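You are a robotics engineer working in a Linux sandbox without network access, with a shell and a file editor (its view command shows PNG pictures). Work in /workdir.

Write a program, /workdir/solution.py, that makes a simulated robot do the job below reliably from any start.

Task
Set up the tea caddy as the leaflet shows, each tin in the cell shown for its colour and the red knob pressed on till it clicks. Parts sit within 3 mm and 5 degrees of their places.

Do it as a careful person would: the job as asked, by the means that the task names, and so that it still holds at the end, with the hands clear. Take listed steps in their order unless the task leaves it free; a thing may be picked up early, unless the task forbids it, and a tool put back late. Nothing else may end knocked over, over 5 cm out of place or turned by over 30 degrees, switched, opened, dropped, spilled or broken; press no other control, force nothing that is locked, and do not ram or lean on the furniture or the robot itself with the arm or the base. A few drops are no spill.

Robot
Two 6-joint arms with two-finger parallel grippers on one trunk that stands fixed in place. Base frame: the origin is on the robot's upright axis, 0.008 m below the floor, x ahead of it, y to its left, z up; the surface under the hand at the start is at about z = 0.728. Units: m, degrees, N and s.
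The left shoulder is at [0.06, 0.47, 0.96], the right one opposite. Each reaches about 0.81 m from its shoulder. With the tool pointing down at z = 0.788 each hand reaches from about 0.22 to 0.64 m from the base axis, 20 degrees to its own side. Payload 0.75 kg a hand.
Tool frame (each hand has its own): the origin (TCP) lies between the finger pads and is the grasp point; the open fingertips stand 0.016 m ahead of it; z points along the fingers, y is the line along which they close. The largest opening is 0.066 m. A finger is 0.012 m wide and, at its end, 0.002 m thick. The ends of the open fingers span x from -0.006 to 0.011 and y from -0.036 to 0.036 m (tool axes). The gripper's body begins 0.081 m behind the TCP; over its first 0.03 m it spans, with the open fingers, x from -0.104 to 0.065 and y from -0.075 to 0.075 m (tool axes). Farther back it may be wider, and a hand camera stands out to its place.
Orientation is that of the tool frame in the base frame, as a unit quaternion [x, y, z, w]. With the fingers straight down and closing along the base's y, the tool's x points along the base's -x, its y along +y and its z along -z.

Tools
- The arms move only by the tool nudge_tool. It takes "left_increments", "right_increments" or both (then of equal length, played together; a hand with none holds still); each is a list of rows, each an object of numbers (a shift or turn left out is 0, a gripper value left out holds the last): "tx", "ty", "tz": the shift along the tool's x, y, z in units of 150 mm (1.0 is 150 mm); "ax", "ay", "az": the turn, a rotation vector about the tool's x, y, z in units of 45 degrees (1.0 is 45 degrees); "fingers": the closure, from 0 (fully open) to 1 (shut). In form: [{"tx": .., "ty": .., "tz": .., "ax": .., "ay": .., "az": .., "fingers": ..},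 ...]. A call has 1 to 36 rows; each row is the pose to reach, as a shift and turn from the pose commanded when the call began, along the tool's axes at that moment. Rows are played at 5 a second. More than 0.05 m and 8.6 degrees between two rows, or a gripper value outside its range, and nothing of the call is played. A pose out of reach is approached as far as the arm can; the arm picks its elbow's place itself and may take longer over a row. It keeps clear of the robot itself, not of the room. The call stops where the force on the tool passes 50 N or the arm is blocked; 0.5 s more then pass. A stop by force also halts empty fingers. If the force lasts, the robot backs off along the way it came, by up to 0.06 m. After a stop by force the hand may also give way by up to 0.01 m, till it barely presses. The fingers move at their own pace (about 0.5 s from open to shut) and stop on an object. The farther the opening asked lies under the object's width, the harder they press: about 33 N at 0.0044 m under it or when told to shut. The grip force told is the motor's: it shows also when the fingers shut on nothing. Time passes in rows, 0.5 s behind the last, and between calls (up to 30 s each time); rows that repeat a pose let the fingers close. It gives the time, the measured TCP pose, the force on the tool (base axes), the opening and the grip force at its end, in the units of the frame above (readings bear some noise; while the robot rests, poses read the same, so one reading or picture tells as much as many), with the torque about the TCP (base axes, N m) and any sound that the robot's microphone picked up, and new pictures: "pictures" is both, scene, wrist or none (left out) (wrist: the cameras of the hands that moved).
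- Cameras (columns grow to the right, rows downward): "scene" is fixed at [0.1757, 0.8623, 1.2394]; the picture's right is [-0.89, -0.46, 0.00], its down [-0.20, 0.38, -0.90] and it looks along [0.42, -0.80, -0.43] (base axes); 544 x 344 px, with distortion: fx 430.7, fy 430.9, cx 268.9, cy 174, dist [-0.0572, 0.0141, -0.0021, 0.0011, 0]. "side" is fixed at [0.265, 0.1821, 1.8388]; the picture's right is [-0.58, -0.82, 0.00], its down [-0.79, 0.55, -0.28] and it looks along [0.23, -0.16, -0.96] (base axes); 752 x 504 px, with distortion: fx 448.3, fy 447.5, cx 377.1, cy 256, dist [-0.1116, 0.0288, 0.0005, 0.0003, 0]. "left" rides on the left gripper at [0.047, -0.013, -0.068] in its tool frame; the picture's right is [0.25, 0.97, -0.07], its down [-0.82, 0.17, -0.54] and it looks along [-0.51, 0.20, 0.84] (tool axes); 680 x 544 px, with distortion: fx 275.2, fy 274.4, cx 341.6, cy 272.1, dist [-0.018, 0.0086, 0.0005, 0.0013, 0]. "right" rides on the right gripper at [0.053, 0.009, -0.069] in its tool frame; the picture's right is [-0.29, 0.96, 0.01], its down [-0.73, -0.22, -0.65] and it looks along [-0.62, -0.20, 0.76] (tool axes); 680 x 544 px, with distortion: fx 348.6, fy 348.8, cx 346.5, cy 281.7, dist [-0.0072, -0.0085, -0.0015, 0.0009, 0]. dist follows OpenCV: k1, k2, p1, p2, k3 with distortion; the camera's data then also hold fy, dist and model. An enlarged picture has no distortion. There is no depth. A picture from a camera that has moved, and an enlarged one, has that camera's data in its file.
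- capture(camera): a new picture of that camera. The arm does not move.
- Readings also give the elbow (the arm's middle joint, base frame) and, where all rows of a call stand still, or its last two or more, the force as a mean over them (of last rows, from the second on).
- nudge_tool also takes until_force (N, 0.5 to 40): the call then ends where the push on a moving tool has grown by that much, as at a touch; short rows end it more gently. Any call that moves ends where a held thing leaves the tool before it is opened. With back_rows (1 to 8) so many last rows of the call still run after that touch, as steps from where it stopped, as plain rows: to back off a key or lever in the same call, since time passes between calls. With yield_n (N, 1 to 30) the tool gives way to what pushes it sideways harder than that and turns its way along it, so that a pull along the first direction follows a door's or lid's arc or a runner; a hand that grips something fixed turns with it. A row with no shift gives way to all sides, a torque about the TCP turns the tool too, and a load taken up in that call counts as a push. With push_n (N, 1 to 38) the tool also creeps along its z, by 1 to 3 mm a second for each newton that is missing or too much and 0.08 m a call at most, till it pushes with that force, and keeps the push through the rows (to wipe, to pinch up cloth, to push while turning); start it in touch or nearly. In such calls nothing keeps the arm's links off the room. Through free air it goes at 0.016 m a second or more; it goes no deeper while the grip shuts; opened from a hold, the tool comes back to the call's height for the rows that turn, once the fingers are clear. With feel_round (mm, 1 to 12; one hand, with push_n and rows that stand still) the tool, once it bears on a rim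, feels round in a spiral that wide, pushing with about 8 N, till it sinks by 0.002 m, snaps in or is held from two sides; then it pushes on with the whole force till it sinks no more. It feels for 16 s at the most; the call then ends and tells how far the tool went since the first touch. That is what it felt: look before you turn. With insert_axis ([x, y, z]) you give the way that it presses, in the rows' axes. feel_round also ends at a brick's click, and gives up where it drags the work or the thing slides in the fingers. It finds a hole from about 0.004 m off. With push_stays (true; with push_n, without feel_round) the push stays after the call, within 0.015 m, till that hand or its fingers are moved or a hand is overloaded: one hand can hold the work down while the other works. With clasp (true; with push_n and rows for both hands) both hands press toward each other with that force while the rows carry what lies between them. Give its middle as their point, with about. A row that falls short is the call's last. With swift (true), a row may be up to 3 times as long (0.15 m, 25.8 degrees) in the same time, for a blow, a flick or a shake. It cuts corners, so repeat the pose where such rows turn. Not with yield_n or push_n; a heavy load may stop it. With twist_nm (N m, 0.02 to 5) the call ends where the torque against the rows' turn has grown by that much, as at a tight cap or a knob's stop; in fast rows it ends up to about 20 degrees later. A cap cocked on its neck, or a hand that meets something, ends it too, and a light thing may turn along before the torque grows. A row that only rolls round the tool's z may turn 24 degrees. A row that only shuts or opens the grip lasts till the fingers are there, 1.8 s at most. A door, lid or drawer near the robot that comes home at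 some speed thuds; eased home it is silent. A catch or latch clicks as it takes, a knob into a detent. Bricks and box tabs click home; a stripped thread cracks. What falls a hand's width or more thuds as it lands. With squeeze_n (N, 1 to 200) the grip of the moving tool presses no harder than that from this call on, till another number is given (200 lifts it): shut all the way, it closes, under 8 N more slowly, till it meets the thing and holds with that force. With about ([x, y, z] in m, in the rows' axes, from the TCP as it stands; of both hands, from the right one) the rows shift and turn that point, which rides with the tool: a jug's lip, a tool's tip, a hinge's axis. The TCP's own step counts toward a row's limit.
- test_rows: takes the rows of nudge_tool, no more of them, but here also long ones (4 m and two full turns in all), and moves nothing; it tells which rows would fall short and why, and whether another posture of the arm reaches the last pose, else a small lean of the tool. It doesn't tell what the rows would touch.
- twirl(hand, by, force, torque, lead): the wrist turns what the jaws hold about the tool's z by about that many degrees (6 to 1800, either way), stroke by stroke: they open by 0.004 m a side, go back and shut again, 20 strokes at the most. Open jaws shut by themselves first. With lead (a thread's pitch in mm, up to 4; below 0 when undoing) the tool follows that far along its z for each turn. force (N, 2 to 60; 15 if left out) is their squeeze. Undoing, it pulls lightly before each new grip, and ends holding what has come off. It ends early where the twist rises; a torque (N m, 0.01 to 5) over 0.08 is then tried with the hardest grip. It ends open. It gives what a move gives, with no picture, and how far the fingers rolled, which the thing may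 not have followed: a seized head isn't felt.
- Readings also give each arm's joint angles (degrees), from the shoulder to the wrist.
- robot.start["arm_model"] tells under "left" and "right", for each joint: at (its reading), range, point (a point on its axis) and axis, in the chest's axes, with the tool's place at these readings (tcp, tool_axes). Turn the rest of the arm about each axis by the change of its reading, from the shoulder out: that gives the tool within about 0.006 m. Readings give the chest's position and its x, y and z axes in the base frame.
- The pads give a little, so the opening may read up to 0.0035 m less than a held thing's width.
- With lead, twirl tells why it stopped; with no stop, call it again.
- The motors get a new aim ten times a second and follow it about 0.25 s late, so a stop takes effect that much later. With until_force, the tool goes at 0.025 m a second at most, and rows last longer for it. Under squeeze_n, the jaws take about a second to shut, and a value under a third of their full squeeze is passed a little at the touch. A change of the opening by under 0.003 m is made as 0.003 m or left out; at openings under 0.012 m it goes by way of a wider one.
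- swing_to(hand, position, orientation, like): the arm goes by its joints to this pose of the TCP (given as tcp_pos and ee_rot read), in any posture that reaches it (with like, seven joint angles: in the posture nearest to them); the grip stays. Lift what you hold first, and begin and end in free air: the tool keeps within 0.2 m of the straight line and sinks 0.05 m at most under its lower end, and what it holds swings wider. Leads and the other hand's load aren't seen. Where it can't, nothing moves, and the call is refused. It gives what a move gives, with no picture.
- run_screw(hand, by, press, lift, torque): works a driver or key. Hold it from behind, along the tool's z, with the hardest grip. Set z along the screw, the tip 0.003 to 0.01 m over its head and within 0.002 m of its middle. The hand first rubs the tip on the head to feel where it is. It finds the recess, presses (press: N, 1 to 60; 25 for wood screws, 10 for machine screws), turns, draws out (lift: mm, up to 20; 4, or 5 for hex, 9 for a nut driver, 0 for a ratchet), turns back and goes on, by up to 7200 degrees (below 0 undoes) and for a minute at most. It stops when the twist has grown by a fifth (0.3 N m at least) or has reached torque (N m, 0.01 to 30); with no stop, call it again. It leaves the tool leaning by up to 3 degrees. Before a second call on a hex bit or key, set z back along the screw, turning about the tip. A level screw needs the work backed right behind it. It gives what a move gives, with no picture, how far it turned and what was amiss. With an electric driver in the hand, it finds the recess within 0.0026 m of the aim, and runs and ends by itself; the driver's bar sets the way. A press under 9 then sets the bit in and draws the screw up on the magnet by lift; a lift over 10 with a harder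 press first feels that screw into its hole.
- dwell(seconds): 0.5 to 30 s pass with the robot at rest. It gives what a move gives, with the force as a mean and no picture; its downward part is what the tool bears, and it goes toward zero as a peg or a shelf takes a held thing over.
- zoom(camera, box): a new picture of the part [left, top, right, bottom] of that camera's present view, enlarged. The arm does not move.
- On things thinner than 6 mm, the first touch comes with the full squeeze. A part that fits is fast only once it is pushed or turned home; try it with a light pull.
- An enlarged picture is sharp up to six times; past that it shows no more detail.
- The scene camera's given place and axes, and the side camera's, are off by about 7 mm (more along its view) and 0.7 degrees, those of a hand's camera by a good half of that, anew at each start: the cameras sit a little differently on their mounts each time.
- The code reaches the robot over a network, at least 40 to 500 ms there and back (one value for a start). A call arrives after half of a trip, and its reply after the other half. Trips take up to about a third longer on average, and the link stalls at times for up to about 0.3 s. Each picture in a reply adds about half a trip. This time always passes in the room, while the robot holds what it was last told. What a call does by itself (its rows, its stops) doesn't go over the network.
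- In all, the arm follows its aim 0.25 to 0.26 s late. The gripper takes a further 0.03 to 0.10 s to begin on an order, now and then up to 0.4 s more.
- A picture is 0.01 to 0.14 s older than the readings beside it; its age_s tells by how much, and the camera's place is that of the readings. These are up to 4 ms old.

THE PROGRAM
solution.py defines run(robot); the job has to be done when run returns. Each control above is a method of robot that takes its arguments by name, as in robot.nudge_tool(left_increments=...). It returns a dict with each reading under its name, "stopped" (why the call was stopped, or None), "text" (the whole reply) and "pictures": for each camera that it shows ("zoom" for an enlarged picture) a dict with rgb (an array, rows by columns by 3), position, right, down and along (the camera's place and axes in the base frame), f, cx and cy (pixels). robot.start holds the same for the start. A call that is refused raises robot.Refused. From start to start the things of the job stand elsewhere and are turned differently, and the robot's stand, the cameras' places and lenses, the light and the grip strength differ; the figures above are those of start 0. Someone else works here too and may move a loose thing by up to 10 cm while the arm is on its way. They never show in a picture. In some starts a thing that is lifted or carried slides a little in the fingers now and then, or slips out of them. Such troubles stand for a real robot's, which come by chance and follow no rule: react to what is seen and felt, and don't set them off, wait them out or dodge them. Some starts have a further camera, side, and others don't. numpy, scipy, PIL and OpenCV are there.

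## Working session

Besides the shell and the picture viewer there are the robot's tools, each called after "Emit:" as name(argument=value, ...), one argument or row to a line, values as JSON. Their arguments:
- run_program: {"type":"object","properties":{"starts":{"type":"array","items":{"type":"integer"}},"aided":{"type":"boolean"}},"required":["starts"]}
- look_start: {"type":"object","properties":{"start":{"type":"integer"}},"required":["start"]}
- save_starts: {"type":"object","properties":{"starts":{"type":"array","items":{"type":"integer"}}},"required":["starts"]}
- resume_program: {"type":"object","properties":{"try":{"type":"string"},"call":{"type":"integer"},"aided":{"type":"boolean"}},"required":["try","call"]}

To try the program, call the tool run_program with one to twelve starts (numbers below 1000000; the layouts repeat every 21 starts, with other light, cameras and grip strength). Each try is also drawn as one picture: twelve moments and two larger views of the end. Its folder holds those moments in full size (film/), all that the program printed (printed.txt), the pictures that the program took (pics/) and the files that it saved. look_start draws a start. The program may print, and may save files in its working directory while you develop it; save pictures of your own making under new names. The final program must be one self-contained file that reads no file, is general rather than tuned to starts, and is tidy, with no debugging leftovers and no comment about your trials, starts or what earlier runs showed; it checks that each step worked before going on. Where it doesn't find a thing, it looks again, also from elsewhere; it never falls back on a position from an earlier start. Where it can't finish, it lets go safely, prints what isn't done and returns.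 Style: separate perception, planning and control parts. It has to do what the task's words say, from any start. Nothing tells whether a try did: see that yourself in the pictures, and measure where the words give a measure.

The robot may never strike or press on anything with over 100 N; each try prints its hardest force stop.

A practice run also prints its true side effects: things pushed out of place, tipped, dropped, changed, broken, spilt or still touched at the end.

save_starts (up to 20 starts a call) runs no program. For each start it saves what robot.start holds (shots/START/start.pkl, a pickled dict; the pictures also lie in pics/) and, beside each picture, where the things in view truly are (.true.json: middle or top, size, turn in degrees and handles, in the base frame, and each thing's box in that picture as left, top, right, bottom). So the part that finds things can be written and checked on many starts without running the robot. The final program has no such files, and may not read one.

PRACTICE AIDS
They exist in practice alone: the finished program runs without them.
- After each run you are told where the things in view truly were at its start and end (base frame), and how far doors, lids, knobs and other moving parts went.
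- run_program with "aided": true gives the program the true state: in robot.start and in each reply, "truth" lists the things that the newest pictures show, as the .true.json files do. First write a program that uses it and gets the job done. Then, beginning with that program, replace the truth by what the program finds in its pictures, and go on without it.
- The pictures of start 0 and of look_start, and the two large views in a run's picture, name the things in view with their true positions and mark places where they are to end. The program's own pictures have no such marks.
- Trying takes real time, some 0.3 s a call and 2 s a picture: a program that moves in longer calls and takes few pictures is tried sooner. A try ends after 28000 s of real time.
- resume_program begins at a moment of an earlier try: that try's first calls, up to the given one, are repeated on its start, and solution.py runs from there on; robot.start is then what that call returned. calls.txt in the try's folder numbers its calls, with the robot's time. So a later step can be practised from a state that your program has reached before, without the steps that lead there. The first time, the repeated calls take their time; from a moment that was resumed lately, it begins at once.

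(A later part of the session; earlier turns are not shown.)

```bash
cd /workdir && head -c 29500 src/h_planning.py
```

```text
# =============================================================================
# Planning: grips, viewpoints and routes that keep clear of everything
# =============================================================================

class Obstacles:
    def __init__(self, bodies, floor):
        self.bodies, self.floor = bodies, floor
        self.skins = [body.outside(body.shape.skin) for body in bodies]
        self.lo, self.hi = (np.reshape([f(skin, axis=0) for skin in self.skins], (-1, 3)) for f in (np.min, np.max))

    def gap(self, bodies, most):
        """The least distance between the bodies and the obstacles, counted up to `most`."""
        for body in bodies:
            skin = body.outside(body.shape.skin)
            lo, hi = skin.min(0) - most, skin.max(0) + most
            most = min(most, skin[:, 2].min() - self.floor)
            for k in np.flatnonzero(np.all((self.lo < hi) & (self.hi > lo), axis=1)):
                mine = skin[np.all((skin > self.lo[k] - most) & (skin < self.hi[k] + most), axis=1)]
                theirs = self.skins[k][np.all((self.skins[k] > lo) & (self.skins[k] < hi), axis=1)]
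                most = min(self.bodies[k].distance(mine).min(initial=most), body.distance(theirs).min(initial=most))
                if most < -2 * MM:
                    return float(most)
        return float(most)


def pinch(point, azimuth, lean):
    """The tool's pose when it pinches a point from above, leaning along the azimuth."""
    R = turn(Z * azimuth * DEG) @ turn(Y * (180 - lean) * DEG)
    return pose(R, point - R @ PINCH)


def spun(T, count=24):
    return [T @ pose(turn(Z * 2 * np.pi * k / count)) for k in range(count)]


class Station:
    """Where a part is taken or left: its equally good poses, the hand's way out, and the fingers' opening."""

    def __init__(self, poses, way_out, width, ignore=(), crowd=()):
        self.poses, self.way_out, self.width, self.ignore, self.crowd = poses, way_out, width, ignore, crowd


class Planner:
    def __init__(self, world, arms):
        self.world, self.arms = world, arms
        self.variety, self.dice = 0, np.random.default_rng(0)

    def whim(self):
        """A random extra cost, so that a choice that has failed repeatedly isn't made again."""
        return self.variety * self.dice.random()

    def obstacles(self, arm=None, ignore=(), crowd=()):
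        """All things but those in this arm's hand."""
        bodies = [b for b in self.world.known if b not in ignore and not (arm and b.rides_on(arm.tool))]
        return Obstacles([*bodies, *crowd, self.world.trunk], self.world.table)

    def other_arm(self, arm):
        return Obstacles([body for other in self.arms if other is not arm for body in other.bodies], 0)

    @staticmethod
    def ghost(arm, T, width=None):
        return Limb(arm.chain, arm.chain.readings_for(T), arm.width if width is None else width)

    def _best_stand(self, arm, grip, station, obstacles, bound):
        """The cheapest of a station's poses for this grip, if one costs less than the bound."""
        options = []
        for T in station.poses:
            strain = arm.chain.strain(T @ grip)
            if strain <= 1:
                strain = max(strain, arm.chain.strain(shift(station.way_out) @ T @ grip))
            if strain <= 1:
                options.append((0.5 * strain ** 2 + 0.03 * abs(arm.chain.solve(T @ grip)[5])
                                + 0.3 * (1 + (T @ grip)[2, 2]), T))
        best = None
        for cost, T in sorted(options, key=lambda option: option[0]):
            if cost >= bound:
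                break
            gap = 10 * MM
            for share in (0, 0.4, 1):
                gap = obstacles.gap(self.ghost(arm, shift(share * station.way_out) @ T @ grip, station.width).outer, gap)
                total = cost + ((10 * MM - gap) / (6 * MM)) ** 3 if gap > -2 * MM else np.inf
                if total >= bound:
                    break
            else:
                bound, best = total, T
        return bound, best

    def choose(self, arm, part, grips, stations, bound=20.0):
        """The best of the (cost, grip) pairs: its whole cost, the grip and the part's pose at each station."""
        obstacles = [self.obstacles(None, (part, *station.ignore), station.crowd) for station in stations]
        best = None
        for cost, grip in sorted(((cost + self.whim(), grip) for cost, grip in grips), key=lambda option: option[0]):
            poses = []
            while cost < bound and len(poses) < len(stations):
                more, T = self._best_stand(arm, grip, stations[len(poses)], obstacles[len(poses)], bound - cost)
                cost = np.inf if T is None else cost + more
                poses.append(T)
            if cost < bound:
                bound, best = cost, (cost, grip, poses)
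        return best

    def _waypoints(self, chain, corners):
        """Joint readings, a row apart, along straight lines in joint space."""
        path = [corners[0]]
        for a, b in zip(corners, corners[1:]):
            poses = [chain.forward(q) for q in np.linspace(a, b, 7)]
            steps = np.array([difference(A, B) for A, B in zip(poses, poses[1:])])
            rows = max(6 * np.linalg.norm(steps[:, :3], axis=1).max() / 0.03,
                       6 * np.linalg.norm(steps[:, 3:], axis=1).max() / (6.5 * DEG), np.abs(b - a).max() / (8 * DEG))
            path += list(np.linspace(a, b, int(np.ceil(rows - 0.01)) + 1)[1:])
        return path

    def route(self, arm, goal, width=None):
        """A path to the goal: straight if that is free, else raised and drawn in toward the shoulder."""
        chain, obstacles, other = arm.chain, self.obstacles(arm), self.other_arm(arm)
        ghost = Limb(chain, arm.q, max(arm.width, width or 0))
        load = [b.copy_at(b.local, ghost.tool) for b in self.world.known if b.parent is arm.tool]

        def gap(q):
            ghost.q = q
            ghost.place()
            return obstacles.gap(load + ghost.outer, other.gap(load + ghost.outer, 50 * MM) / 2)

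        def lifted(q, rise, draw):
            T = shift(rise * Z) @ chain.forward(q)
            w = chain.wrist(T)
            out = min(max(norm(w[:2]) - draw, min(norm(w[:2]), 0.3)), np.sqrt(max(REACH ** 2 - w[2] ** 2, 0.04)))
            q = chain.solve(shift((out / norm(w[:2]) - 1) * w * (1, 1, 0)) @ T)
            return np.clip(q, chain.limits[:, 0] + 4 * DEG, chain.limits[:, 1] - 4 * DEG)

        start, end, floor = arm.q, chain.readings_for(goal), self.world.floor
        rising = bool(self.world.missing) and min(arm.tool.p[2], goal[2, 3]) < floor + 40 * MM
        obstacles.floor = self.world.table if rising else floor
        ends = [(chain.forward(q)[:3, 3], gap(q) - 2 * MM) for q in (start, end)]
        if ends[1][1] < -3 * MM:
            return None
        top = max(p[2] for p, _ in ends)
        legs = [(start, ends[0][0], 0.4), (start, ends[0][0], 1), (end, ends[1][0], 1), (end, ends[1][0], 0.4)]
        ways = [[lifted(q, share * max(top + rise - p[2], 0), draw * (share == 1)) for q, p, share in legs]
                for draw in (0, 0.12) for rise in (-0.12, -0.06, 0, 0.04, 0.08, 0.13, 0.2) if top + rise > floor]
        best, most, least = None, -np.inf, min(5 * MM, *(g for _, g in ends))
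        for corners in ways if rising else [[], *ways]:
            path, spare = self._waypoints(chain, [start, *corners, end]), 0
            for q in path[1:-1]:
                found = gap(q)
                need = min(22 * MM, *(g + 0.15 * norm(ghost.tool.p - p) for p, g in ends))
                spare = min(spare, found - need)
                if spare <= most or found < least:
                    break
            else:
                best, most = path[1:] or path, spare
                if spare == 0:
                    break
        return best

    def ways_apart(self, arm):
        """Short straight moves through free room that widen the gap between the arms, the best first."""
        obstacles, other, options = self.obstacles(arm), self.other_arm(arm), []
        room, gap = obstacles.gap(arm.outer, 10 * MM) - MM, other.gap(arm.outer, 50 * MM)
        for way in itertools.product((-1, 0, 1), (-1, 0, 1), (0.2, 1)):
            goal = shift(50 * MM * unit(np.array(way))) @ arm.tool.T
            ghosts = [self.ghost(arm, between(arm.tool.T, goal, share)).outer for share in (0.3, 1)]
            gain = sum(other.gap(ghost, 0.1) - gap for ghost in ghosts)
            if gap < 45 * MM and gain > 0 and arm.chain.strain(goal) < 1 and obstacles.gap(sum(ghosts, []), 10 * MM) > room:
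                options.append((gain, goal[:3, 3] - arm.tool.p))
        return [way for _, way in sorted(options, key=lambda option: -option[0])]

    @staticmethod
    def gaze(chain, eye, target, roll):
        """The tool's pose with its camera at eye and the target just beyond the fingertips in the picture."""
        sight, wanted = unit(PINCH + 11 * MM * X - chain.mount[:3, 3]), unit(np.subtract(target, eye))
        out = np.subtract(eye, chain.shoulder)
        R = turn(Z * (np.arctan2(out[1], out[0]) + roll * DEG)) @ turn(Y * np.pi)
        R = turn(unit(np.cross(R @ sight, wanted)) * np.arccos(np.clip(R @ sight @ wanted, -1, 1))) @ R
        return pose(R, eye - R @ chain.mount[:3, 3])

    def viewpoints(self, arm, points, distance, elevation, crowd=(), ignore=(), along=None):
        """Tool poses from which this arm sees the points, the best first.

        crowd: bodies that will be near. along: a line along which to look, if that can be done.
        """
        chain, target = arm.chain, points.mean(0)
        things = [b for b in [*self.world.known, self.world.trunk, *crowd] if b not in ignore and not b.rides_on(arm.tool)]
        obstacles, options = Obstacles(things, self.world.floor), []
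        for azimuth, rise, far in itertools.product(range(0, 360, 20), (-12, 0, 12, 24), (1, 1.25, 1.6)):
            eye = target + far * distance * turn(Z * azimuth * DEG) @ turn(-Y * (elevation + rise) * DEG) @ X
            if norm(eye - chain.shoulder) > REACH + 0.12:
                continue
            cost = 4 * np.mean(first_hits(eye, points, things)[0] < 1) + abs(rise) / 24 + 2 * (far - 1) + 2 * self.whim()
            if along is not None:
                cost += 6 * max(0.65 - abs(unit(eye - target) @ along), 0)
            for roll in range(-120, 121, 40):
                T = self.gaze(chain, eye, target, roll)
                if chain.strain(T) < 0.7:
                    options.append((cost + 0.25 * np.abs(chain.solve(T) - arm.q).max(), T))
        for _, T in sorted(options, key=lambda option: option[0]):
            if obstacles.gap(self.ghost(arm, T, OPENING).outer, 40 * MM) > 35 * MM:
                yield T


# Camera places (left arm; mirrored for the right), points looked at, the hand's roll and opening.
SURVEY = [((0.36, 0.42, 1.20), (0.50, 0.38), 0, 66), ((0.48, 0.34, 1.20), (0.62, 0.28), 70, 66),
          ((0.46, 0.24, 1.12), (0.60, 0.02), -50, 48), ((0.39, 0.14, 1.10), (0.62, 0.00), 30, 66),
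          ((0.32, 0.08, 1.08), (0.62, 0.00), 80, 30), ((0.27, 0.22, 1.21), (0.48, 0.04), -10, 66),
          ((0.30, 0.30, 1.08), (0.62, 0.02), 0, 48)]


def work_place(planner, caddy):
    """A pose of the caddy in which both hands can work on it from above, and for which little has to be cleared."""
    world, small, places = planner.world, planner.world.small, []
    rest = planner.obstacles(ignore=[*world.group(caddy), *small, world.rod, *(arm.held for arm in planner.arms)])
    rest.floor, rod = 0, Obstacles([world.rod] * (world.rod.parent is None), 0)
    for x, y, yaw in itertools.product(np.arange(0.265, 0.34, 0.01), np.arange(-0.02, 0.07, 0.02), (-100, -90, -80)):
        ghost = caddy.copy_at(pose(turn(Z * yaw * DEG), (x, y, world.table)))
        gap = rest.gap([ghost], 50 * MM)
        near = [b for b in small if ghost.distance(b.outside(b.shape.skin)).min() < 20 * MM]
        if gap > 8 * MM:
            gap = rod.gap([ghost], gap)
            places.append((((50 * MM - gap) / (20 * MM)) ** 2 + 20 * (gap < 8 * MM) + len(near) + ((y - 0.02) / 0.04) ** 2
                           + ((x - 0.29) / 0.04) ** 2 + abs(yaw + 90) / 20, ghost.T))
    return min(places, key=lambda place: place[0], default=(0, caddy.T))[1]


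def plan_carry(planner, caddy, goal, room):
    """The caddy's poses on a way over all things, and each hand's grip; None if a hand can't manage."""
    obstacles = planner.obstacles(ignore=planner.world.group(caddy))

    def height(T):
        clear = (h for h in np.arange(20, 130, 5) * MM if obstacles.gap([caddy.copy_at(shift(h * Z) @ T)], room + MM) > room)
        return next(clear, 130 * MM)

    flat = [between(caddy.T, goal, share) for share in np.linspace(0, 1, 12)]
    heights, grips = list(map(height, flat[1:-1])), {}
    way = [shift(max(heights[max(k - 3, 0):k + 2]) * Z) @ T for k, T in enumerate(flat)]
    for arm in planner.arms:
        bound = 20.0
        for cost, grip in post_grips(caddy, -arm.chain.side):
            thickness = (POST if abs(grip[0, 1]) > 0.5 else 43.8) * MM * caddy.scale
            ends = [Station([T], -55 * MM * (T @ grip)[:3, 2], min(thickness + 24 * MM, OPENING)) for T in (caddy.T, goal)]
            joints = np.array([arm.chain.solve(T @ grip) for T in way])
            if np.abs(np.diff(joints, axis=0)).max() < 25 * DEG:
                plan = planner.choose(arm, caddy, [(cost, grip)], ends + [Station([T], 0 * Z, thickness) for T in way[::2]], bound)
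                if plan:
                    bound, grips[arm] = plan[0], (grip, ends[0], thickness)
    return (way, grips) if len(grips) == 2 else None


def plan_drawing(planner, body, awkwardness):
    """A one-handed slide through free room to where the body's awkwardness (m) is least."""
    obstacles = planner.obstacles(ignore=planner.world.group(body))
    obstacles.floor, options = 0, []
    for x, y, yaw in itertools.product(np.arange(-0.12, 0.13, 0.02), np.arange(-0.12, 0.13, 0.02), (-20, -10, 0, 10, 20)):
        ghost = body.copy_at(pose(turn(Z * yaw * DEG), body.middle + (x, y, 0)) @ shift(-body.middle) @ body.T)
        if over_table(ghost.outside(body.shape.vertices) - 0.05 * X).all():
            options.append((awkwardness(ghost) + 0.1 * np.hypot(x, y) + abs(yaw) * MM, ghost.T))
    room = min(obstacles.gap([body], 12 * MM) - 2 * MM, 10 * MM)
    for _, goal in sorted(options, key=lambda option: option[0]):
        if obstacles.gap([body.copy_at(between(body.T, goal, share)) for share in (1, 0.75, 0.5, 0.25)], 12 * MM) > room:
            with contextlib.suppress(Trouble):
                return plan_slide(planner, planner.arms, body, goal)
    raise Trouble(f"the hands can't reach the {body.name}")


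def plan_drawing_near(planner, caddy):
    """A slide after which both hands reach the caddy's posts better."""
    return plan_drawing(planner, caddy, lambda ghost: max(
        norm(ghost.at(-arm.chain.side * LENGTH, 0, HOLE) - arm.chain.shoulder) for arm in planner.arms))


def plan_drawing_clear(planner, rod):
    """A slide that brings the middle of a fallen rod out into the open, within the right hand's reach."""
    others = np.vstack(planner.obstacles(ignore=[rod]).skins)[:, :2]

    def awkwardness(ghost):
        room = np.linalg.norm(others - ghost.middle[:2], axis=1).min()
        return 2 * max(0.1 - room, 0) + max(abs(norm(ghost.middle - planner.arms[1].chain.shoulder) - 0.5) - 0.1, 0)

    return plan_drawing(planner, rod, awkwardness)


def post_grips(caddy, end):
    x = end * (LENGTH + POST / 2) * MM * caddy.scale
    return [((lean / 35) ** 2 + 0.3 * (azimuth % 180 == 0), pinch(np.array([x, 0, 118 * MM * caddy.scale]), azimuth, lean))
            for azimuth in (0, 90, 180, 270) for lean in range(-70, 71, 7)]


def grips_on(part):
    """The ways to hold a part, as pairs of a cost and the tool's pose in the part's frame."""
    top = part.shape.vertices[:, 2].max() * part.scale
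    if part.shape in (TIN, KNOB):
        depth = (18 if part.shape is TIN else 11) * MM
        if part.upright:
            outermost = [(6.5, pinch((top - 0.7 * depth) * Z - np.sign(lean) * thickness_of(part) / 6 * X, 0, lean))
                         for lean in (-91, -84, -70, -63, 63, 70, 84, 91)]
            return [((lean / 35) ** 2, pinch((top - depth) * Z, 0, lean)) for lean in range(-84, 85, 7)] + outermost
        return [(abs(lean) / 90, pinch(np.interp(abs(lean), (70, 110), (top - depth, depth)) * Z, 0, lean))
                for lean in range(-175, 180, 10)]
    places = {SHORT: (-19, 19, -30, 30, -40, 40), LONG: (-19, 19, -30, 30), CARD: (0, -25, 25)}[part.shape]
    return [(abs(x) / 40 + (lean / 30) ** 2 + 0.2 * (x * np.cos(azimuth * DEG) < 0),
             pinch(np.array([x * MM, 0, top - 14 * MM]), azimuth, lean))
            for x in places for azimuth in (0, 180) for lean in range(-56, 57, 8)]


def bottom_grips(plate):
    return [(cost + 1, plate.flipped(pose()) @ grip) for cost, grip in grips_on(plate)]


def edge_grips(plate):
    """Grips across the height of a divider that lies flat."""
    return [(abs(x) / 40 + (lean / 30) ** 2, pose(turn(X * np.pi / 2), (plate.shape.centre + x * MM * X) * plate.scale)
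             @ pinch(np.zeros(3), azimuth, lean))
            for x in (-24, 24, -42, 42) for azimuth in (0, 180) for lean in range(-48, 49, 8) if plate.shape is not CARD]


def grasp_pose(part, grip):
    """The tool's pose for this grip. A plate that leans in its slot is taken upright, or it would wedge there."""
    T, lean = part.T @ grip @ shift(PINCH), np.arcsin(np.clip(part.T[2, 1], -1, 1))
    if part.shape in (SHORT, LONG, CARD) and abs(lean) < 6 * DEG:
        T[:3, :3] = turn(-lean * part.T[:3, 0]) @ T[:3, :3]
    return T @ shift(-PINCH)


def thickness_of(part, grip=pose()):
    """What lies between the pads, with the tool at this pose in the part's frame."""
    plate = DIVIDER_HEIGHT if abs(grip[2, 1]) > 0.7 else PLATE
    size = {TIN: 2 * TIN_RADIUS, KNOB: 2 * KNOB_RADIUS, ROD: 2 * ROD_RADIUS, RACK: 12, CADDY: 10}.get(part.shape, plate)
    return size * MM * part.scale


def twins(part, T):
    """The poses in which a part looks the same as at T."""
    return spun(T, 24 if isinstance(part.shape, Turned) else 1 if part.shape is CARD else 2)


def source_of(part):
    rise, room = {LONG: (85, 8), TIN: (45, 22), KNOB: (45, 24), ROD: (45, 20)}.get(part.shape, (40, 8))
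    if part.parent is not None and part.parent.shape is CADDY:
        rise, room = 65, 8
    return Station(twins(part, part.T), rise * MM * Z, min(thickness_of(part) + room * MM, OPENING))


class Move:
    """A planned pick and place."""

    def __init__(self, arm, part, stations, plan):
        self.arm, self.part, self.source, self.target = arm, part, stations[0], stations[-1]
        self.cost, self.grip, self.poses = plan


def plan_move(planner, arm, part, target, bound=20.0, grips=None):
    """A move of the part to the target; a part that is in the hand keeps its grip."""
    if arm.held is part:
        stations, grips = [target], [(0, inverse(part.local))]
    else:
        stations, grips = [source_of(part), target], grips or grips_on(part)
    plan = planner.choose(arm, part, grips, stations, bound)
    return plan and Move(arm, part, stations, plan)


def plan_lift(planner, arm, plate):
    """Any grip by which a fallen plate can be lifted."""
    moves = []
    for grips in (grips_on(plate) + bottom_grips(plate), edge_grips(plate)):
        if grips:
            stations = [Station(spun(plate.T, 2), 50 * MM * Z, min(thickness_of(plate, grips[0][1]) + 16 * MM, OPENING))]
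            plan = planner.choose(arm, plate, grips, stations)
            moves += [Move(arm, plate, stations, plan)] if plan else []
    if not moves:
        raise Trouble(f"no grip for the {plate.name}")
    return min(moves, key=lambda move: move.cost)


def plan_exchange(planner, giver, taker, grips, *onward):
    """The taker's move with the giver's plate, from a pose in the air between the arms to any onward stations."""
    plate, edge, best = giver.held, -np.sign(grips[0][1][2, 2]), None
    obstacles = planner.obstacles(ignore=[plate])
    for rise, yaw, roll in itertools.product((0.2, 0.27), range(0, 360, 30), (-45, 45, -65, 65, -25, 25, -85, 85)):
        T = pose(turn(Z * yaw * DEG) @ turn(X * roll * DEG), (0.45, 0, planner.world.table + rise)) @ shift(-plate.shape.centre)
        if giver.chain.strain(T @ inverse(plate.local)) < 0.8:
            offering = planner.ghost(giver, T @ inverse(plate.local), min(giver.width + 16 * MM, OPENING))
            if obstacles.gap([plate.copy_at(T), *offering.outer], 25 * MM) > 20 * MM:
                stations = [Station([T], 45 * MM * edge * T[:3, 2], 24 * MM, crowd=offering.bodies), *onward]
                plan = planner.choose(taker, plate, grips, stations, best.cost if best else 20)
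                best = Move(taker, plate, stations, plan) if plan else best
    return best


def free_spots(planner, part, arms, avoid=()):
    """Places on the table that these arms reach and that leave room round the part, the best first."""
    world = planner.world
    grid = np.array([(x, y, world.table + 15 * MM) for x in np.arange(0.3, 0.63, 0.02) for y in np.arange(-0.5, 0.5, 0.02)])
    others = [b for b in [*world.known, *avoid] if b is not part and b.parent is None]
    room = np.min([np.linalg.norm((grid[:, None] - b.outside(b.shape.skin))[..., :2], axis=2).min(1) for b in others], axis=0)
    reach = np.max([np.linalg.norm((grid - arm.chain.shoulder)[:, :2], axis=1) for arm in arms], axis=0)
    cost = (np.maximum(0.1 - room, 0) / 0.03) ** 2 + (np.maximum(np.abs(reach - 0.46) - 0.08, 0) / 0.05) ** 2
    cost += np.linalg.norm(grid - part.p, axis=1) + 100 * (room < 0.045)
    while cost.min() < 100:
        spot = grid[np.argmin(cost)]
        yield shift((*spot[:2], world.table))
        cost += 100 * (np.linalg.norm(grid - spot, axis=1) < 0.05)


def plan_laying(planner, arm, avoid=()):
    """The tool's pose in which its load, as it is held now, touches the table and nothing else."""
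    part, obstacles = arm.held, planner.obstacles(arm, crowd=avoid)
    low, obstacles.floor = part.outside(part.shape.vertices)[:, 2].min(), planner.world.table - 6 * MM
    for spot in free_spots(planner, part, [arm], avoid):
        way = shift(spot[:3, 3] - (*part.middle[:2], low))
        goal = way @ arm.tool.T
        if arm.chain.strain(goal) < 1 and obstacles.gap([part.copy_at(way @ part.T), *planner.ghost(arm, goal).outer], 6 * MM) > 5 * MM:
            return goal
    return None


def parking_moves(planner, arm, part, arms, avoid=(), count=6):
    """Moves that stand the part on a free spot; failing that, a fallen part is laid there with its top toward the arm."""
    width = min(thickness_of(part) + 20 * MM, OPENING)
    laid = shift(thickness_of(part) / 2 * Z) @ LYING @ shift(-part.shape.centre * part.scale)
    for turns in [()] if part.upright else [(), (-30, 0, 30), (-90, -60, 60, 90), (-150, -120, 120, 150, 180)]:
        for spot in itertools.islice(free_spots(planner, part, arms, avoid), count):
            toward = np.arctan2(*(arm.chain.shoulder - spot[:3, 3])[1::-1])
            poses = [T for yaw in turns for T in spun(spot @ pose(turn(Z * (toward + yaw * DEG))) @ laid)]
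            move = plan_move(planner, arm, part, Station(poses or spun(spot), 45 * MM * Z, width), 9 if part.upright else 12)
            if move:
                yield move


def plan_handover(planner, giver, taker, part, target):
    """The giver's move to the spot from which the taker can best bring the part to the target."""
    def cost(move):
        stand = part.T, part.parent
        part.put(move.poses[-1])
        onward = plan_move(planner, taker, part, target, 10)
        part.put(*stand)
        return move.cost + 2 * onward.cost if onward else np.inf

    return min(parking_moves(planner, giver, part, planner.arms, count=14), key=cost, default=None)


def plan_access(planner, arm, part, arms, avoid=()):
    """A move that parks the part, or else one of the loose things that keep the hand from it."""
    small = [b for b in planner.world.small if b is not part and not arm.held]
    lane = [part.copy_at(shift(part.p + far * unit((arm.chain.shoulder - part.p) * (1, 1, 0))))
            for far in (0, 0.06, 0.12, 0.18)]
    move = next(parking_moves(planner, arm, part, arms, avoid), None)
    for other in sorted(small, key=lambda b: norm(b.p - lane[1].p))[:3]:
        move = move or next(parking_moves(planner, arm, other, [arm], [*avoid, *lane]), None)
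    if move is None:
        raise Trouble(f"the {arm.name} hand can't get at the {part.name}")
    return move


def plan_slide(planner, arms, body, goal):
    """A grip on the rod, a rail of the rack, or a wall or post of the caddy, by which it can be slid to the goal."""
    if body.shape is ROD:
        holds = [((0, 0, z), Z) for z in range(40, 310, 22)]
    elif body.shape is RACK:
        holds = [((x, y, 16), Y) for x in (-35, 35) for y in (-60, -20, 20, 60)]
    else:
        holds = [((x, y, RIM - 14), X) for x in (-97, -32, 32, 97) for y in (5 - WIDTH, WIDTH - 5) if y < 0 or abs(x) > 70]
        holds += [((end * (LENGTH + POST / 2), 0, 108), Y) for end in (-1, 1)]
    holds = [(body.at(*point), np.arctan2(*(body.T[:3, :3] @ along)[1::-1]) / DEG) for point, along in holds]
    grips = [((lean / 35) ** 2 + norm((point - body.middle)[:2]) / 0.04, inverse(body.T) @ pinch(point, azimuth + half, lean))
             for point, azimuth in holds for half in (0, 180) for lean in range(-64, 65, 8)]
    stations = [Station([body.T], 45 * MM * Z, 30 * MM), Station([goal], 45 * MM * Z, 30 * MM, planner.world.group(body))]
    moves = [Move(arm, body, stations, plan) for arm in arms for plan in [planner.choose(arm, body, grips, stations)] if plan]
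    if not moves:
        raise Trouble(f"no grip on the {body.name}")
    return min(moves, key=lambda move: move.cost)


def nearer_rack(planner, arm, rack, plate, target):
    """The nearest pose of the rack from which the hand can take this plate."""
    stand = rack.T
    for far in np.arange(0.02, 0.15, 0.01):
        goal = shift(far * unit((arm.chain.shoulder - plate.p) * (1, 1, 0))) @ stand
        rack.put(goal)
        move = plan_move(planner, arm, plate, target, 8)
        easy = move and arm.chain.strain(shift(move.source.way_out) @ move.poses[0] @ move.grip) < 0.8
        rack.put(stand)
        if easy:
            return goal
    raise Trouble(f"no grip for the {plate.name}")


def rod_seat(caddy, out=0.0):
    """The rod's pose in the caddy when it is drawn out by so many nominal mm."""
    return pose(turn(-Y * np.pi / 2), np.array([LENGTH + POST + ROD_HEAD + out, 0, HOLE]) * MM * caddy.scale)


def plan_threading(planner, caddy, rod):
    """The right hand's move through the first post, if still needed, and the left hand's through the second."""
    left, right = planner.arms

    def grips(z, sign):
        return [(((lean - 22) / 15) ** 2, pinch(z * MM * rod.scale * Z, 0, side * (90 + sign * lean)))
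                for side in (-1, 1) for lean in range(8, 44, 7)]

    def out(distance):
        return distance * MM * caddy.scale * caddy.T[:3, 0]

    width = thickness_of(rod) + 20 * MM
    for hold in [rod.inside(apply(right.tool.T, PINCH))[2] / MM] if right.held else (122, 140, 105, 158):
        halfway = hold - ROD_HEAD + 28
        target = Station(spun(caddy.T @ rod_seat(caddy, halfway)), out(ROD_LENGTH + 10 - halfway), width)
        through = not right.held and (planner.world.rod_to_go or np.inf) < halfway + 40
        first = None if through else plan_move(planner, right, rod, target, grips=grips(hold, 1))
        if first or through:
            crowd = planner.ghost(right, first.poses[-1] @ first.grip, width).bodies if first else []
            stations = [Station(spun(caddy.T @ rod_seat(caddy)), out(halfway), width, crowd=crowd)]
            plan = planner.choose(left, rod, grips(ROD_LENGTH - 68, -1), stations)
            if plan:
                return first, Move(left, rod, stations, plan)
    return None


def plan_rod_home(planner, caddy, rod):
    """The left hand's move that takes the rod home along its axis, without spinning it."""
    home = caddy.T @ rod_seat(caddy)
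    home = home @ pose(turn(Z * yaw_of(inverse(home) @ rod.T)))
    return Move(planner.arms[0], rod, [Station([home], 0 * Z, thickness_of(rod) + 20 * MM)], (0, inverse(rod.local), [home]))


def pressing_room():
    """A pressing hand's aim lies nearer to the trunk than the hand, and the robot keeps that aim off its trunk."""
    return [Body("trunk", TRUNK, "grey", shift(35 * MM * X))]


def plan_touch(planner, arm, part, z, facing):
    """How the fingertips get onto the end face of a round part that lies at z and faces up or down its axis."""
    point = (z * part.scale + facing * 2.2) * MM * Z
    grips = [((lean / 20) ** 2, pinch(point, 0, 90 - 90 * facing + lean)) for lean in range(-40, 41, 10)]
    stations = [Station(spun(part.T), facing * 35 * MM * part.T[:3, 2], 8 * MM, crowd=pressing_room())]
    plan = planner.choose(arm, part, grips, stations)
    if plan is None:
        raise Trouble(f"the {arm.name} hand can't press on the {part.name}")
    return Move(arm, part, stations, plan)
```

```bash
cd /workdir && ls runs/041_start258 | tr '\n' ' '; ls runs/041_start258/film; cat src/c_parts.py src/d_world.py; grep -n "def over_table" -A6 src/*.py
```

```text
calls.txt ck_78.6_35.pkl film film.png fit_0037.jpg fit_0042.jpg fit_0046.jpg fit_0058.jpg fit_0060.jpg fit_0068.jpg fit_0071.jpg fit_0073.jpg fit_0098.jpg fit_0100.jpg fit_0105.jpg loc_0120.jpg loc_0120.pkl log.txt pics printed.txt shots.pkl solution.py world.pkl 00_0s.png
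01_18s.png
02_44s.png
03_79s.png
04_97s.png
05_125s.png
06_152s.png
07_189s.png
08_226s.png
09_267s.png
10_337s.png
11_368s.png


# The caddy's x runs to the robot's right and its y to the back. Plates stand on their x axis.
LENGTH, WIDTH, RIM, FLOOR, POST, POST_TOP, HOLE = 137.9, 72.8, 55.0, 7.8, 10.0, 156.8, 135.1
PITCH, POCKET, POCKET_FLOOR = 65.0, 76.0, 30.0
PLATE, DIVIDER_HEIGHT, CARD_HEIGHT, SLOT_PITCH, SLOT_FLOOR = 5.0, 44.0, 115.0, 40.0, 8.0
TIN_RADIUS, TIN_HEIGHT = 23.8, 85.0
ROD_LENGTH, ROD_RADIUS, ROD_HEAD, ROD_STUB, ROD_AXIS = 329.0, 8.0, 20.0, 12.0, 25.0
KNOB_RADIUS, KNOB_HEIGHT = 14.0, 21.8


def caddy_shape(wall=5.9, liner=10.2, groove=3.25):
    boxes = [(-LENGTH, LENGTH, -WIDTH, WIDTH, 0, FLOOR), (-58, 58, 79.2, 84.7, POCKET_FLOOR, RIM),
             (-58, 58, WIDTH, 84.7, POCKET_FLOOR - 5, POCKET_FLOOR)]
    ribs = [-LENGTH + wall - groove, -PITCH, 0, PITCH, LENGTH - wall + groove]
    for s in (-1, 1):
        boxes += [(-LENGTH, LENGTH, s * (WIDTH - wall), s * WIDTH, FLOOR, RIM),
                  (s * (LENGTH - wall), s * LENGTH, wall - WIDTH, WIDTH - wall, FLOOR, RIM),
                  (s * LENGTH, s * (LENGTH + POST), -21.9, 21.9, 0, POST_TOP),
                  (s * 51, s * 58, WIDTH, 79.2, POCKET_FLOOR, RIM)]
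        boxes += [(a + groove, b - groove, s * (WIDTH - liner), s * (WIDTH - wall), FLOOR, RIM)
                  for a, b in zip(ribs, ribs[1:])]
        boxes += [(s * (LENGTH - liner), s * (LENGTH - wall), t * groove, t * (WIDTH - liner), FLOOR, RIM)
                  for t in (-1, 1)]
    shape = Blocks(boxes)
    for x in (-LENGTH - POST, -LENGTH, LENGTH, LENGTH + POST):
        shape.add_hole((x, 0, HOLE), 8.6)
    return shape


def plate_shape(length, height, notches=(), notch_z=(0, 0)):
    t, ends = PLATE / 2, [-length / 2 - 3, *notches, length / 2 + 3]
    whole = (notch_z[1], height) if notch_z[0] == 0 else (0, notch_z[0])
    teeth = [(a + 3, b - 3, -t, t, *notch_z) for a, b in zip(ends, ends[1:]) if notches]
    return Blocks([(-length / 2, length / 2, -t, t, *whole)] + teeth)


CADDY = caddy_shape()
SHORT = plate_shape(131.5, DIVIDER_HEIGHT, [0], (22, DIVIDER_HEIGHT))
LONG = plate_shape(261.5, DIVIDER_HEIGHT, [-PITCH, 0, PITCH], (0, 22))
CARD = plate_shape(100, CARD_HEIGHT)
RACK = Blocks([(s * 29, s * 41, max(y + 3, -100), min(y + 37, 100), SLOT_FLOOR, 28) for s in (-1, 1) for y in range(-120, 81, 40)]
              + [(s * 29, s * 41, -100, 100, 0, SLOT_FLOOR) for s in (-1, 1)]
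              + [(-29, 29, s * 88.5, s * 100, 0, SLOT_FLOOR) for s in (-1, 1)])
REST = Blocks([(s * 85, s * 97, -18, 18, 0, 16) for s in (-1, 1)] + [(-85, 85, -6, 6, 0, 5)]
              + [(s * 85, s * 97, t * 9, t * 18, 16, 24) for s in (-1, 1) for t in (-1, 1)])
TIN = Turned([[(TIN_RADIUS, 2.5), (TIN_RADIUS, TIN_HEIGHT - 1.5), (TIN_RADIUS - 1.5, TIN_HEIGHT)]])
TIN.add_band(TIN_RADIUS + 0.2, 65.7, 67.5)
ROD = Turned([[(10, 0), (14, 4), (14, ROD_HEAD)],
              [(ROD_RADIUS, ROD_HEAD), (ROD_RADIUS, ROD_LENGTH - ROD_STUB - 3), (6, ROD_LENGTH - ROD_STUB)],
              [(5.5, ROD_LENGTH - ROD_STUB), (5.5, ROD_LENGTH - 1.5), (4.2, ROD_LENGTH)]])
KNOB = Turned([[(KNOB_RADIUS, 0), (KNOB_RADIUS, KNOB_HEIGHT - 4), (10, KNOB_HEIGHT)]], spacing=2.0)
KNOB.add_bore(6)

# The gripper in tool axes; a finger's y counts outward from its pad.
PINCH = np.array([3.3, 0, 14]) * MM
FINGER_END = np.array([(-1.8, 0.2, 16.2), (8.4, 0.2, 16.2), (8.4, 1.9, 16.2), (-1.8, 1.9, 16.2),
                       (-14, 3.3, -24), (20.7, 3.3, -24), (17, 18.4, -24), (-10.4, 18.4, -24)])
FINGER_ROOT = np.array([(-22, 5, -44), (27, 5, -44), (24, 26, -44), (-18, 26, -44),
                        (-20, 5, -75), (25, 5, -75), (23, 26, -75), (-16, 26, -75)])
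FINGERS = [Shape([FINGER_END * (1, s, 1), np.vstack([FINGER_END[4:], FINGER_ROOT]) * (1, s, 1)],
                 lines=[(0, 1), (1, 2), (2, 3), (3, 0), (0, 4), (1, 5), (2, 6), (3, 7)]) for s in (-1, 1)]
LINKS = [Blocks([(-32, 32, -45, 45, 0, 330)], 50), Blocks([(-25, 25, -45, 45, 0, 315)], 50)]
OPENING = 66 * MM
TRUNK = Blocks([(-100, 175, -600, 600, 700, 845), (-100, 60, -70, 70, 835, 1600)]
               + [(-40, 150, s * 380, s * 560, 835, 1000) for s in (-1, 1)], 500)


def palm_shape(lens):
    x, y, z = lens / MM
    return Blocks([(-24, 30, -75, 75, -99, -75), (-28, 28, -30, 30, -215, -99), (-108, -28, -23, 23, -140, -98),
                   (30, x + 20, y - 15, y + 15, z - 22, z + 6)], 500)


class World:
    """What is known of the things on the table. They count as lost until they have been found."""

    def __init__(self):
        self.things, self.table, self.scale = [], TABLE_GUESS, 1.0
        self.trunk = Body("trunk", TRUNK, "grey", pose())
        self.caddy, self.rack = self._add("caddy", CADDY, "oak"), self._add("rack", RACK, "grey")
        self.shorts = [self._add("short divider", SHORT, "birch") for _ in range(3)]
        self.long, self.card = self._add("long divider", LONG, "birch"), self._add("card", CARD, "blue")
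        self.plates = [*self.shorts, self.long, self.card]
        for plate in self.plates:
            plate.parent = self.rack
        self.rod, self.rest = self._add("rod", ROD, "oak"), self._add("rod's rest", REST, "grey")
        self.tins = {colour: self._add(colour + " tin", TIN, colour) for colour in TIN_COLOURS}
        self.knob = self._add("knob", KNOB, "red")

    def _add(self, name, shape, colour):
        self.things.append(Body(name, shape, colour, pose(turn(-Z * np.pi / 2))))
        self.things[-1].lost = True
        return self.things[-1]

    def measure(self):
        """The caddy tells the table's height and the size of all parts."""
        self.table, self.scale = self.caddy.p[2], self.caddy.scale
        for body in self.things:
            body.scale = self.scale

    @property
    def known(self):
        return [body for body in self.things if not body.lost]

    @property
    def missing(self):
        return [body for body in self.things if body.lost]

    @property
    def small(self):
        """The tins and the knob, as far as they are loose on the table."""
        return [body for body in self.known if body.shape in (TIN, KNOB) and body.parent is None]

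    @property
    def floor(self):
        """The hands stay above this height: over everything while something isn't found."""
        return self.table + (0.19 if self.missing else 0)

    def group(self, body):
        return [b for b in self.things if b.rides_on(body)]

    def lose(self, body):
        body.put(body.T)
        for b in self.group(body):
            b.lost = True

    def seat(self, x, y, z=FLOOR, yaw=0):
        return pose(turn(Z * yaw * DEG), np.array([x, y, z]) * MM * self.scale)

    def seats(self, shape):
        """The places in the caddy for parts of this shape; the cells back row first and from left to right."""
        return {SHORT: [self.seat(x, 0, yaw=90) for x in (PITCH, 0, -PITCH)], LONG: [self.seat(0, 0)],
                CARD: [self.seat(0, POCKET, POCKET_FLOOR)],
                TIN: [self.seat((k % 4 - 1.5) * PITCH, (0.5 - k // 4) * PITCH) for k in range(8)]}.get(shape, [])

    @property
    def slots(self):
        return [self.seat(0, k * SLOT_PITCH, SLOT_FLOOR) for k in range(-2, 3)]

    @property
    def rod_to_go(self):
        """How far the rod is from home (nominal mm) once it lies in the first post's hole; else None."""
        hole = self.rod.inside(self.caddy.at(LENGTH + POST, 0, HOLE)) / MM
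        return hole[2] - ROD_HEAD if norm(hole[:2]) < 6 and hole[2] < ROD_LENGTH else None

    def vacancies(self, body):
        """The body's last pose, and those of the free seats and slots into which it may have fallen."""
        poses = [self.caddy.T @ seat for seat in self.seats(body.shape) if not self.caddy.lost]
        poses += [self.rack.T @ slot for slot in self.slots if body in self.plates and not self.rack.lost]
        return [body.T] + [T for T in poses if not any(b.distance(apply(T, [(0.02, 0, 0.03)]))[0] < MM for b in self.known)]

    def carrier_of(self, body):
        """The caddy, the rack or the rod, if the body is in it or on it."""
        if body is self.knob and not self.rod.lost and norm(body.middle - self.rod.at(0, 0, ROD_LENGTH)) < 12 * MM:
            return self.rod
        if body is self.rod and self.rod_to_go is not None:
            return self.caddy
        for carrier in (self.caddy, self.rack) if body.shape not in (CADDY, RACK, REST) else ():
            if not carrier.lost and np.all(np.abs(carrier.inside(body.middle)[:2]) < carrier.shape.vertices.max(0)[:2]):
                return carrier
        return None
src/e_vision.py:70:def over_table(points):
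src/e_vision.py-71-    return (np.abs(points[..., :2] - (0.56, 0)) < (0.39, 0.72)).all(-1)
src/e_vision.py-72-
src/e_vision.py-73-
src/e_vision.py-74-def meets_table(eye, rays):
src/e_vision.py-75-    """Which rays end on the table top, and not somewhere in the room."""
src/e_vision.py-76-    return over_table(eye + rays * (eye[2] - TABLE_GUESS) / np.maximum(-rays[:, 2:], 1e-6))
```

```bash
cd /workdir && cat src/i_control.py src/d_kinematics.py
```

```text
# =============================================================================
# Control: moving soft joints that have friction
# =============================================================================

FRICTION = np.array([0.24, 0.6, 0.36, 0.12, 0.04, 0.25]) * DEG   # how far a joint trails its aim
DROOP = np.array([0, 2.3, 1.7, 0, 0, 0]) * DEG                   # per metre of the weight's lever
FINEST = np.array([0.05, 0.07, 0.1, 0.1, 0, 0.15]) * DEG         # smaller corrections are left out
STIFFNESS = np.array([43, 265, 227, 78, 37, 10.4])                # N m per radian
LEARNING = np.array([0.5, 0.6, 0.5, 0.3, 0.2, 0.3])
MOST_ROWS = 36


class Stopped(Trouble):
    """The robot ended a move early."""


def row_between(A, B):
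    step = difference(A, B) / np.repeat([0.15, 45 * DEG], 3)
    return dict(zip(("tx", "ty", "tz", "ax", "ay", "az"), map(float, step)))


class Arm(Limb):
    """A limb with its motors' aim, and the leads of that aim at which each joint starts to move."""

    def __init__(self, name, start):
        chain = Chain(name, start)
        super().__init__(chain, chain.read(start), start[name + "_gripper_width"])
        self.name, self.held, self.taken, self.exit = name, None, None, None
        self.aim, self.heading = self.neutral(self.q), np.zeros(6)
        self.forget_leads()

    def forget_leads(self):
        self.leads = {sign: sign * FRICTION for sign in (-1, 1)}

    def grips(self, thickness):
        return max(thickness - 5 * MM, 1.2 * MM) < self.width < thickness + 4 * MM

    def neutral(self, q):
        return q - DROOP * self.chain.levers(q)

    def slack_aim(self):
        return self.neutral(self.q) + (self.leads[1] + self.leads[-1]) / 2

    def pressing_aim(self, force, point=PINCH, q=None):
        """The aim at which the tool, with the joints at q, presses with this force."""
        q = self.q if q is None else q
        bend = self.chain.jacobian(q + self.chain.error(q), point)[:3].T @ force / STIFFNESS
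        slack = (self.leads[1] - self.leads[-1]) / 2
        return self.neutral(q) + self.leads[-1] + slack + bend + np.clip(2 * bend, -slack, slack)

    def adopt_trim(self):
        self.trim = inverse(self.chain.forward(self.q + self.chain.error(self.q))) @ self.tool.local

    def line(self, goal, step=6 * MM):
        """Joint readings along the straight way to the goal."""
        poses = [T @ inverse(self.trim) for T in steps_between(self.tool.T, goal, step)]
        if self.chain.strain(poses[-1]) > 1.25:
            raise Trouble(f"the {self.name} hand can't reach its place")
        return [self.chain.readings_for(T) for T in poses]

    def aims_for(self, path):
        """The motors' aims that draw the joints along a path of readings; the first takes up the slack."""
        aims, aim, resting = [], self.aim, self.q
        self.heading = np.zeros(6)
        for q in path:
            moves = np.abs(q - resting) > FINEST
            lead = np.where(q > resting, self.leads[1], self.leads[-1])
            if not aims:
                aims.append(np.where(moves & ((q > resting) != (aim > self.neutral(resting) + lead)),
                                     self.neutral(resting) + lead, aim))
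            self.heading = np.where(moves, np.sign(q - resting), self.heading)
            aim, resting = np.where(moves, self.neutral(q) + lead, aim), np.where(moves, q, resting)
            aims.append(aim)
        return aims

    def in_rows(self, aims):
        """The aims, with more between them where a step is too long for one row."""
        rows = []
        for a, b in zip([self.aim, *aims], aims):
            step = difference(self.chain.forward(a), self.chain.forward(b))
            rows += list(np.linspace(a, b, int(max(norm(step[:3]) / 0.046, norm(step[3:]) / (8 * DEG))) + 2)[1:])
        return rows

    def learn(self):
        """After a move through free air, correct the leads by those that the joints needed."""
        expected = np.where(self.heading > 0, self.leads[1], self.leads[-1])
        surprise = np.clip(self.aim - self.neutral(self.q) - expected, -DEG, DEG) * np.abs(self.heading) * LEARNING
        for sign in (-1, 1):
            self.leads[sign] = self.leads[sign] + surprise * np.where(self.heading == sign, 1, [0.4] * 3 + [1] * 3)
        width = np.clip(self.leads[1] - self.leads[-1], FRICTION, 3.5 * FRICTION)
        middle = np.clip((self.leads[1] + self.leads[-1]) / 2, -2 * DEG, 2 * DEG)
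        self.leads = {sign: middle + sign * width / 2 for sign in (-1, 1)}


class Rig:
    """Both arms, and all the calls that move them."""

    def __init__(self, robot):
        self.robot, self.reply, self.clicks = robot, robot.start, 0
        self.arms = self.left, self.right = [Arm(name, robot.start) for name in ("left", "right")]

    def other(self, arm):
        return self.right if arm is self.left else self.left

    def _call(self, control, **arguments):
        try:
            self.reply = reply = control(**arguments)
        except self.robot.Refused as refusal:
            raise Stopped(str(refusal)) from refusal
        self.clicks += any(sound in reply["text"] for sound in ("snap", "click"))
        for arm in self.arms:
            arm.q, arm.width = arm.chain.read(reply), reply[arm.name + "_gripper_width"]
            arm.place()

    def reset_aim(self, arm, aim=None):
        """Give the arm an absolute aim, so that later rows count from a known pose."""
        aim = arm.slack_aim() if aim is None else aim
        T = arm.chain.forward(aim)
        try:
            self._call(self.robot.swing_to, hand=arm.name, position=T[:3, 3].tolist(),
                       orientation=Rotation.from_matrix(T[:3, :3]).as_quat().tolist(),
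                       like=list(map(float, self.reply[arm.name + "_joint angles"])))
            arm.aim = aim
        except Stopped:
            arm.aim = arm.q   # where the robot leaves it after a stop or a release

    def play(self, aims, widths=None):
        """Send each arm's aims as rows, with the fingers' opening where one is given."""
        aims = {arm: arm.in_rows(path) for arm, path in aims.items()}
        count = max(map(len, aims.values()))
        for first in range(0, count, MOST_ROWS):
            rows, ends = {}, {}
            for arm, path in aims.items():
                part = [path[min(k, len(path) - 1)] for k in range(first, min(first + MOST_ROWS, count))]
                grip = {"fingers": float(np.clip(1 - widths[arm] / OPENING, 0, 1))} if arm in (widths or {}) else {}
                origin, ends[arm] = arm.chain.forward(arm.aim), part[-1]
                rows[arm.name + "_increments"] = [{**row_between(origin, arm.chain.forward(q)), **grip} for q in part]
            self._call(self.robot.nudge_tool, **rows)
            for arm, aim in ends.items():
                arm.aim = aim
            why = self.reply["stopped"] or ("out of reach" in self.reply["text"] and "a pose was out of reach")
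            if why:
                for arm in self.arms:
                    self.reset_aim(arm)
                raise Stopped(why)

    def follow(self, paths, widths=None):
        """Move through free air along paths of joint readings."""
        self.play({arm: arm.aims_for(path) for arm, path in paths.items()}, widths)
        for arm in paths:
            arm.learn()

    def settle(self, arm, goal, within=1.2 * MM, points=PINCH, step=6 * MM, tries=6):
        """Go straight to the goal, and correct until the given points of the tool are there."""
        for done in range(tries):
            miss = np.linalg.norm(apply(goal, points) - apply(arm.tool.T, points), axis=-1).max()
            if miss < within and norm(difference(goal, arm.tool.T)[3:]) < 0.8 * DEG:
                return
            if done >= 2 and miss > 9 * MM:
                arm.forget_leads()
                self.reset_aim(arm)
                raise Stopped(f"something is in the {arm.name} hand's way")
            self.follow({arm: arm.line(goal, step)})

    def feed(self, arm, goal, way, point=PINCH, force=3.0, stride=12 * MM):
        """Advance along `way` to the goal in growing steps, pressing with the force (N) on whatever blocks.

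        Returns the distance that is left.
        """
        def miss():
            return apply(goal, point) - apply(arm.tool.T, point)

        step, stalls, aside = 4 * MM, 0, np.zeros(3)
        while miss() @ way > MM and stalls < 2:
            before = miss() @ way
            aimed = max(before - step, 0)
            self.play({arm: arm.aims_for(arm.line(shift(aside - aimed * way) @ goal, 5 * MM))})
            left = miss() @ way
            if left - aimed < min(2.5 * MM, max(0.6 * (before - aimed), MM)):
                step, stalls = min(1.5 * step, stride), 0
                aside = np.clip(aside + 0.35 * (miss() - left * way), -2 * MM, 2 * MM)
            else:
                self.play({arm: [arm.pressing_aim(force * (1 + stalls / 2) * way, point)] * 2})
                step, stalls = 3 * MM, stalls + 1 + (aimed == 0) if before - miss() @ way < 1.5 * MM else 0
        return miss() @ way

    def set_down(self, heights):
        """Lower each hand to its height, or until its load comes to rest on something."""
        goals = {arm: pose(arm.tool.T[:3, :3], (*arm.tool.p[:2], height)) for arm, height in heights.items()}
        fall = max((arm.tool.p[2] - height for arm, height in heights.items()), default=0)
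        for rise in np.arange(-2 * MM, fall - 4 * MM, 9 * MM)[::-1]:
            goals = {arm: goal for arm, goal in goals.items() if self.reply[arm.name + "_force"][2] < 7}
            if goals:
                self.follow({arm: arm.line(shift(rise * Z) @ goal, 4 * MM) for arm, goal in goals.items()})

    def grip(self, widths):
        self.play({arm: [arm.aim] * 2 for arm in widths}, widths)

    def relax(self, *arms):
        """Stop pressing: bring the aim back to where the joints stand."""
        self.ease({arm: arm.slack_aim() for arm in arms})

    def ease(self, aims):
        rows = int(max(np.abs(aim - arm.aim).max() for arm, aim in aims.items()) / DEG) + 2
        self.play({arm: list(np.linspace(arm.aim, aim, rows + 1)[1:]) for arm, aim in aims.items()})


# =============================================================================
# The arms as the program knows them
# =============================================================================

UPPER_ARM, FOREARM, HAND, CRANK = 0.30585, 0.3, 0.1997, 0.196
REACH = 0.596
MOVING_JOINTS = [0, 1, 3, 4, 5, 6]


class Chain:
    """One arm's kinematics, with the errors of its readings and the mount of its camera."""

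    def __init__(self, name, start):
        model = start["arm_model"][name]
        self.name, self.side = name, 1 if name == "left" else -1
        self.shoulder = np.add(start["chest position"], model["point"][1])
        self.signs = np.where([1, 0, 0, 1, 0, 1], np.sign(model["axis"][0][2]), 1)
        self.limits = np.array(model["range"])[MOVING_JOINTS] * DEG
        self.limits[4, 0] = 12 * DEG   # a straight wrist would make the forearm spin
        self.offsets, self.sag = np.zeros(6), np.zeros(6)
        self.mount = inverse(self.forward(self.read(start))) @ camera_pose(start["pictures"][name])
        self.palm = palm_shape(self.mount[:3, 3])

    def frames(self, q):
        """The poses of upper arm, forearm and tool."""
        waist = turn(Z * q[0])
        upper = pose(waist @ turn(Y * (q[1] + CRANK)), self.shoulder)
        fore = pose(waist @ turn(Y * (q[1] + q[2])), apply(upper, Z * UPPER_ARM))
        R = fore[:3, :3] @ turn(Z * q[3]) @ turn(Y * q[4]) @ turn(Z * q[5])
        return upper, fore, pose(R, apply(fore, Z * FOREARM) + HAND * R[:, 2])

    def forward(self, q):
        return self.frames(q)[2]

    def jacobian(self, q, point=(0, 0, 0)):
        """Shift of a point of the tool, and the tool's turn, per turn of each joint."""
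        upper, fore, tool = self.frames(q)
        axes = np.array([Z, upper[:3, 1], fore[:3, 1], fore[:3, 2], fore[:3, :3] @ turn(Z * q[3]) @ Y, tool[:3, 2]])
        pivots = np.array([self.shoulder] * 2 + [fore[:3, 3]] * 2 + [apply(fore, Z * FOREARM)] * 2)
        return np.vstack([np.cross(axes, apply(tool, point) - pivots).T, axes.T])

    def wrist(self, T):
        return T[:3, 3] - HAND * T[:3, 2] - self.shoulder

    def solve(self, T):
        w = self.wrist(T)
        bend = np.arccos(np.clip((w @ w - UPPER_ARM ** 2 - FOREARM ** 2) / (2 * UPPER_ARM * FOREARM), -1, 1))
        lean = np.arctan2(norm(w[:2]), w[2]) - np.arctan2(FOREARM * np.sin(bend), UPPER_ARM + FOREARM * np.cos(bend))
        waist = np.arctan2(w[1], w[0])
        M = (turn(Z * waist) @ turn(Y * (lean + bend))).T @ T[:3, :3]
        return np.array([waist, lean - CRANK, bend + CRANK, np.arctan2(M[1, 2], M[0, 2]),
                         np.arccos(np.clip(M[2, 2], -1, 1)), np.arctan2(M[2, 1], -M[2, 0])])

    def read(self, reply):
        """The joint readings, sharpened by the finer reading of the tool's pose."""
        q = np.array(reply[self.name + "_joint angles"])[MOVING_JOINTS] * self.signs * DEG
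        T = self.forward(q)
        gap = np.r_[reply[self.name + "_tcp_pos"] - T[:3, 3],
                    rotvec(Rotation.from_quat(reply[self.name + "_ee_rot"]).as_matrix() @ T[:3, :3].T)]
        J, weights = self.jacobian(q), np.repeat([200.0, 1.0], 3)
        return q + np.linalg.solve(J.T * weights @ J + np.eye(6), J.T @ (weights * gap))

    def levers(self, q):
        """The lever of the hand's weight about each joint."""
        return -self.jacobian(q, (-0.01, 0, -0.1))[2]

    def error(self, q):
        return self.offsets + self.sag * self.levers(q)

    def readings_for(self, T):
        """The joint readings at which the tool truly stands at T."""
        q = self.solve(T)
        return q - self.error(q - self.offsets)

    def strain(self, T):
        """0 for an easy posture, 1 where the arm's range ends."""
        reach = norm(self.wrist(T))
        if reach > REACH:
            return 1 + (reach - REACH) / 0.03
        q = self.solve(T) - self.offsets
        room = np.minimum(q - self.limits[:, 0], self.limits[:, 1] - q).min()
        return max(0, 1 + (reach - REACH) / 0.03, 1 - (room - 3 * DEG) / (12 * DEG), 1 + (0.2 - reach) / 0.04)


class Limb:
    """The bodies of an arm at one moment. trim is what a picture has added to the tool's pose."""

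    def __init__(self, chain, q, width):
        self.chain, self.q, self.width, self.trim = chain, q, width, pose()
        self.tool = Body("hand", chain.palm, "grey", pose())
        self.camera = Frame(chain.mount, self.tool)
        self.fingers = [Body("finger", shape, "grey", pose(), parent=self.tool) for shape in FINGERS]
        self.links = [Body("arm", shape, "grey", pose()) for shape in LINKS]
        self.bodies = [self.tool, *self.fingers, *self.links]
        self.outer = [self.tool, *self.fingers, self.links[1]]
        self.place()

    def place(self):
        self.links[0].local, self.links[1].local, tool = self.chain.frames(self.q + self.chain.error(self.q))
        self.tool.local, self.camera.local = tool @ self.trim, self.chain.mount
        for finger, side in zip(self.fingers, (-1, 1)):
            finger.local = shift(side * self.width / 2 * Y)
```

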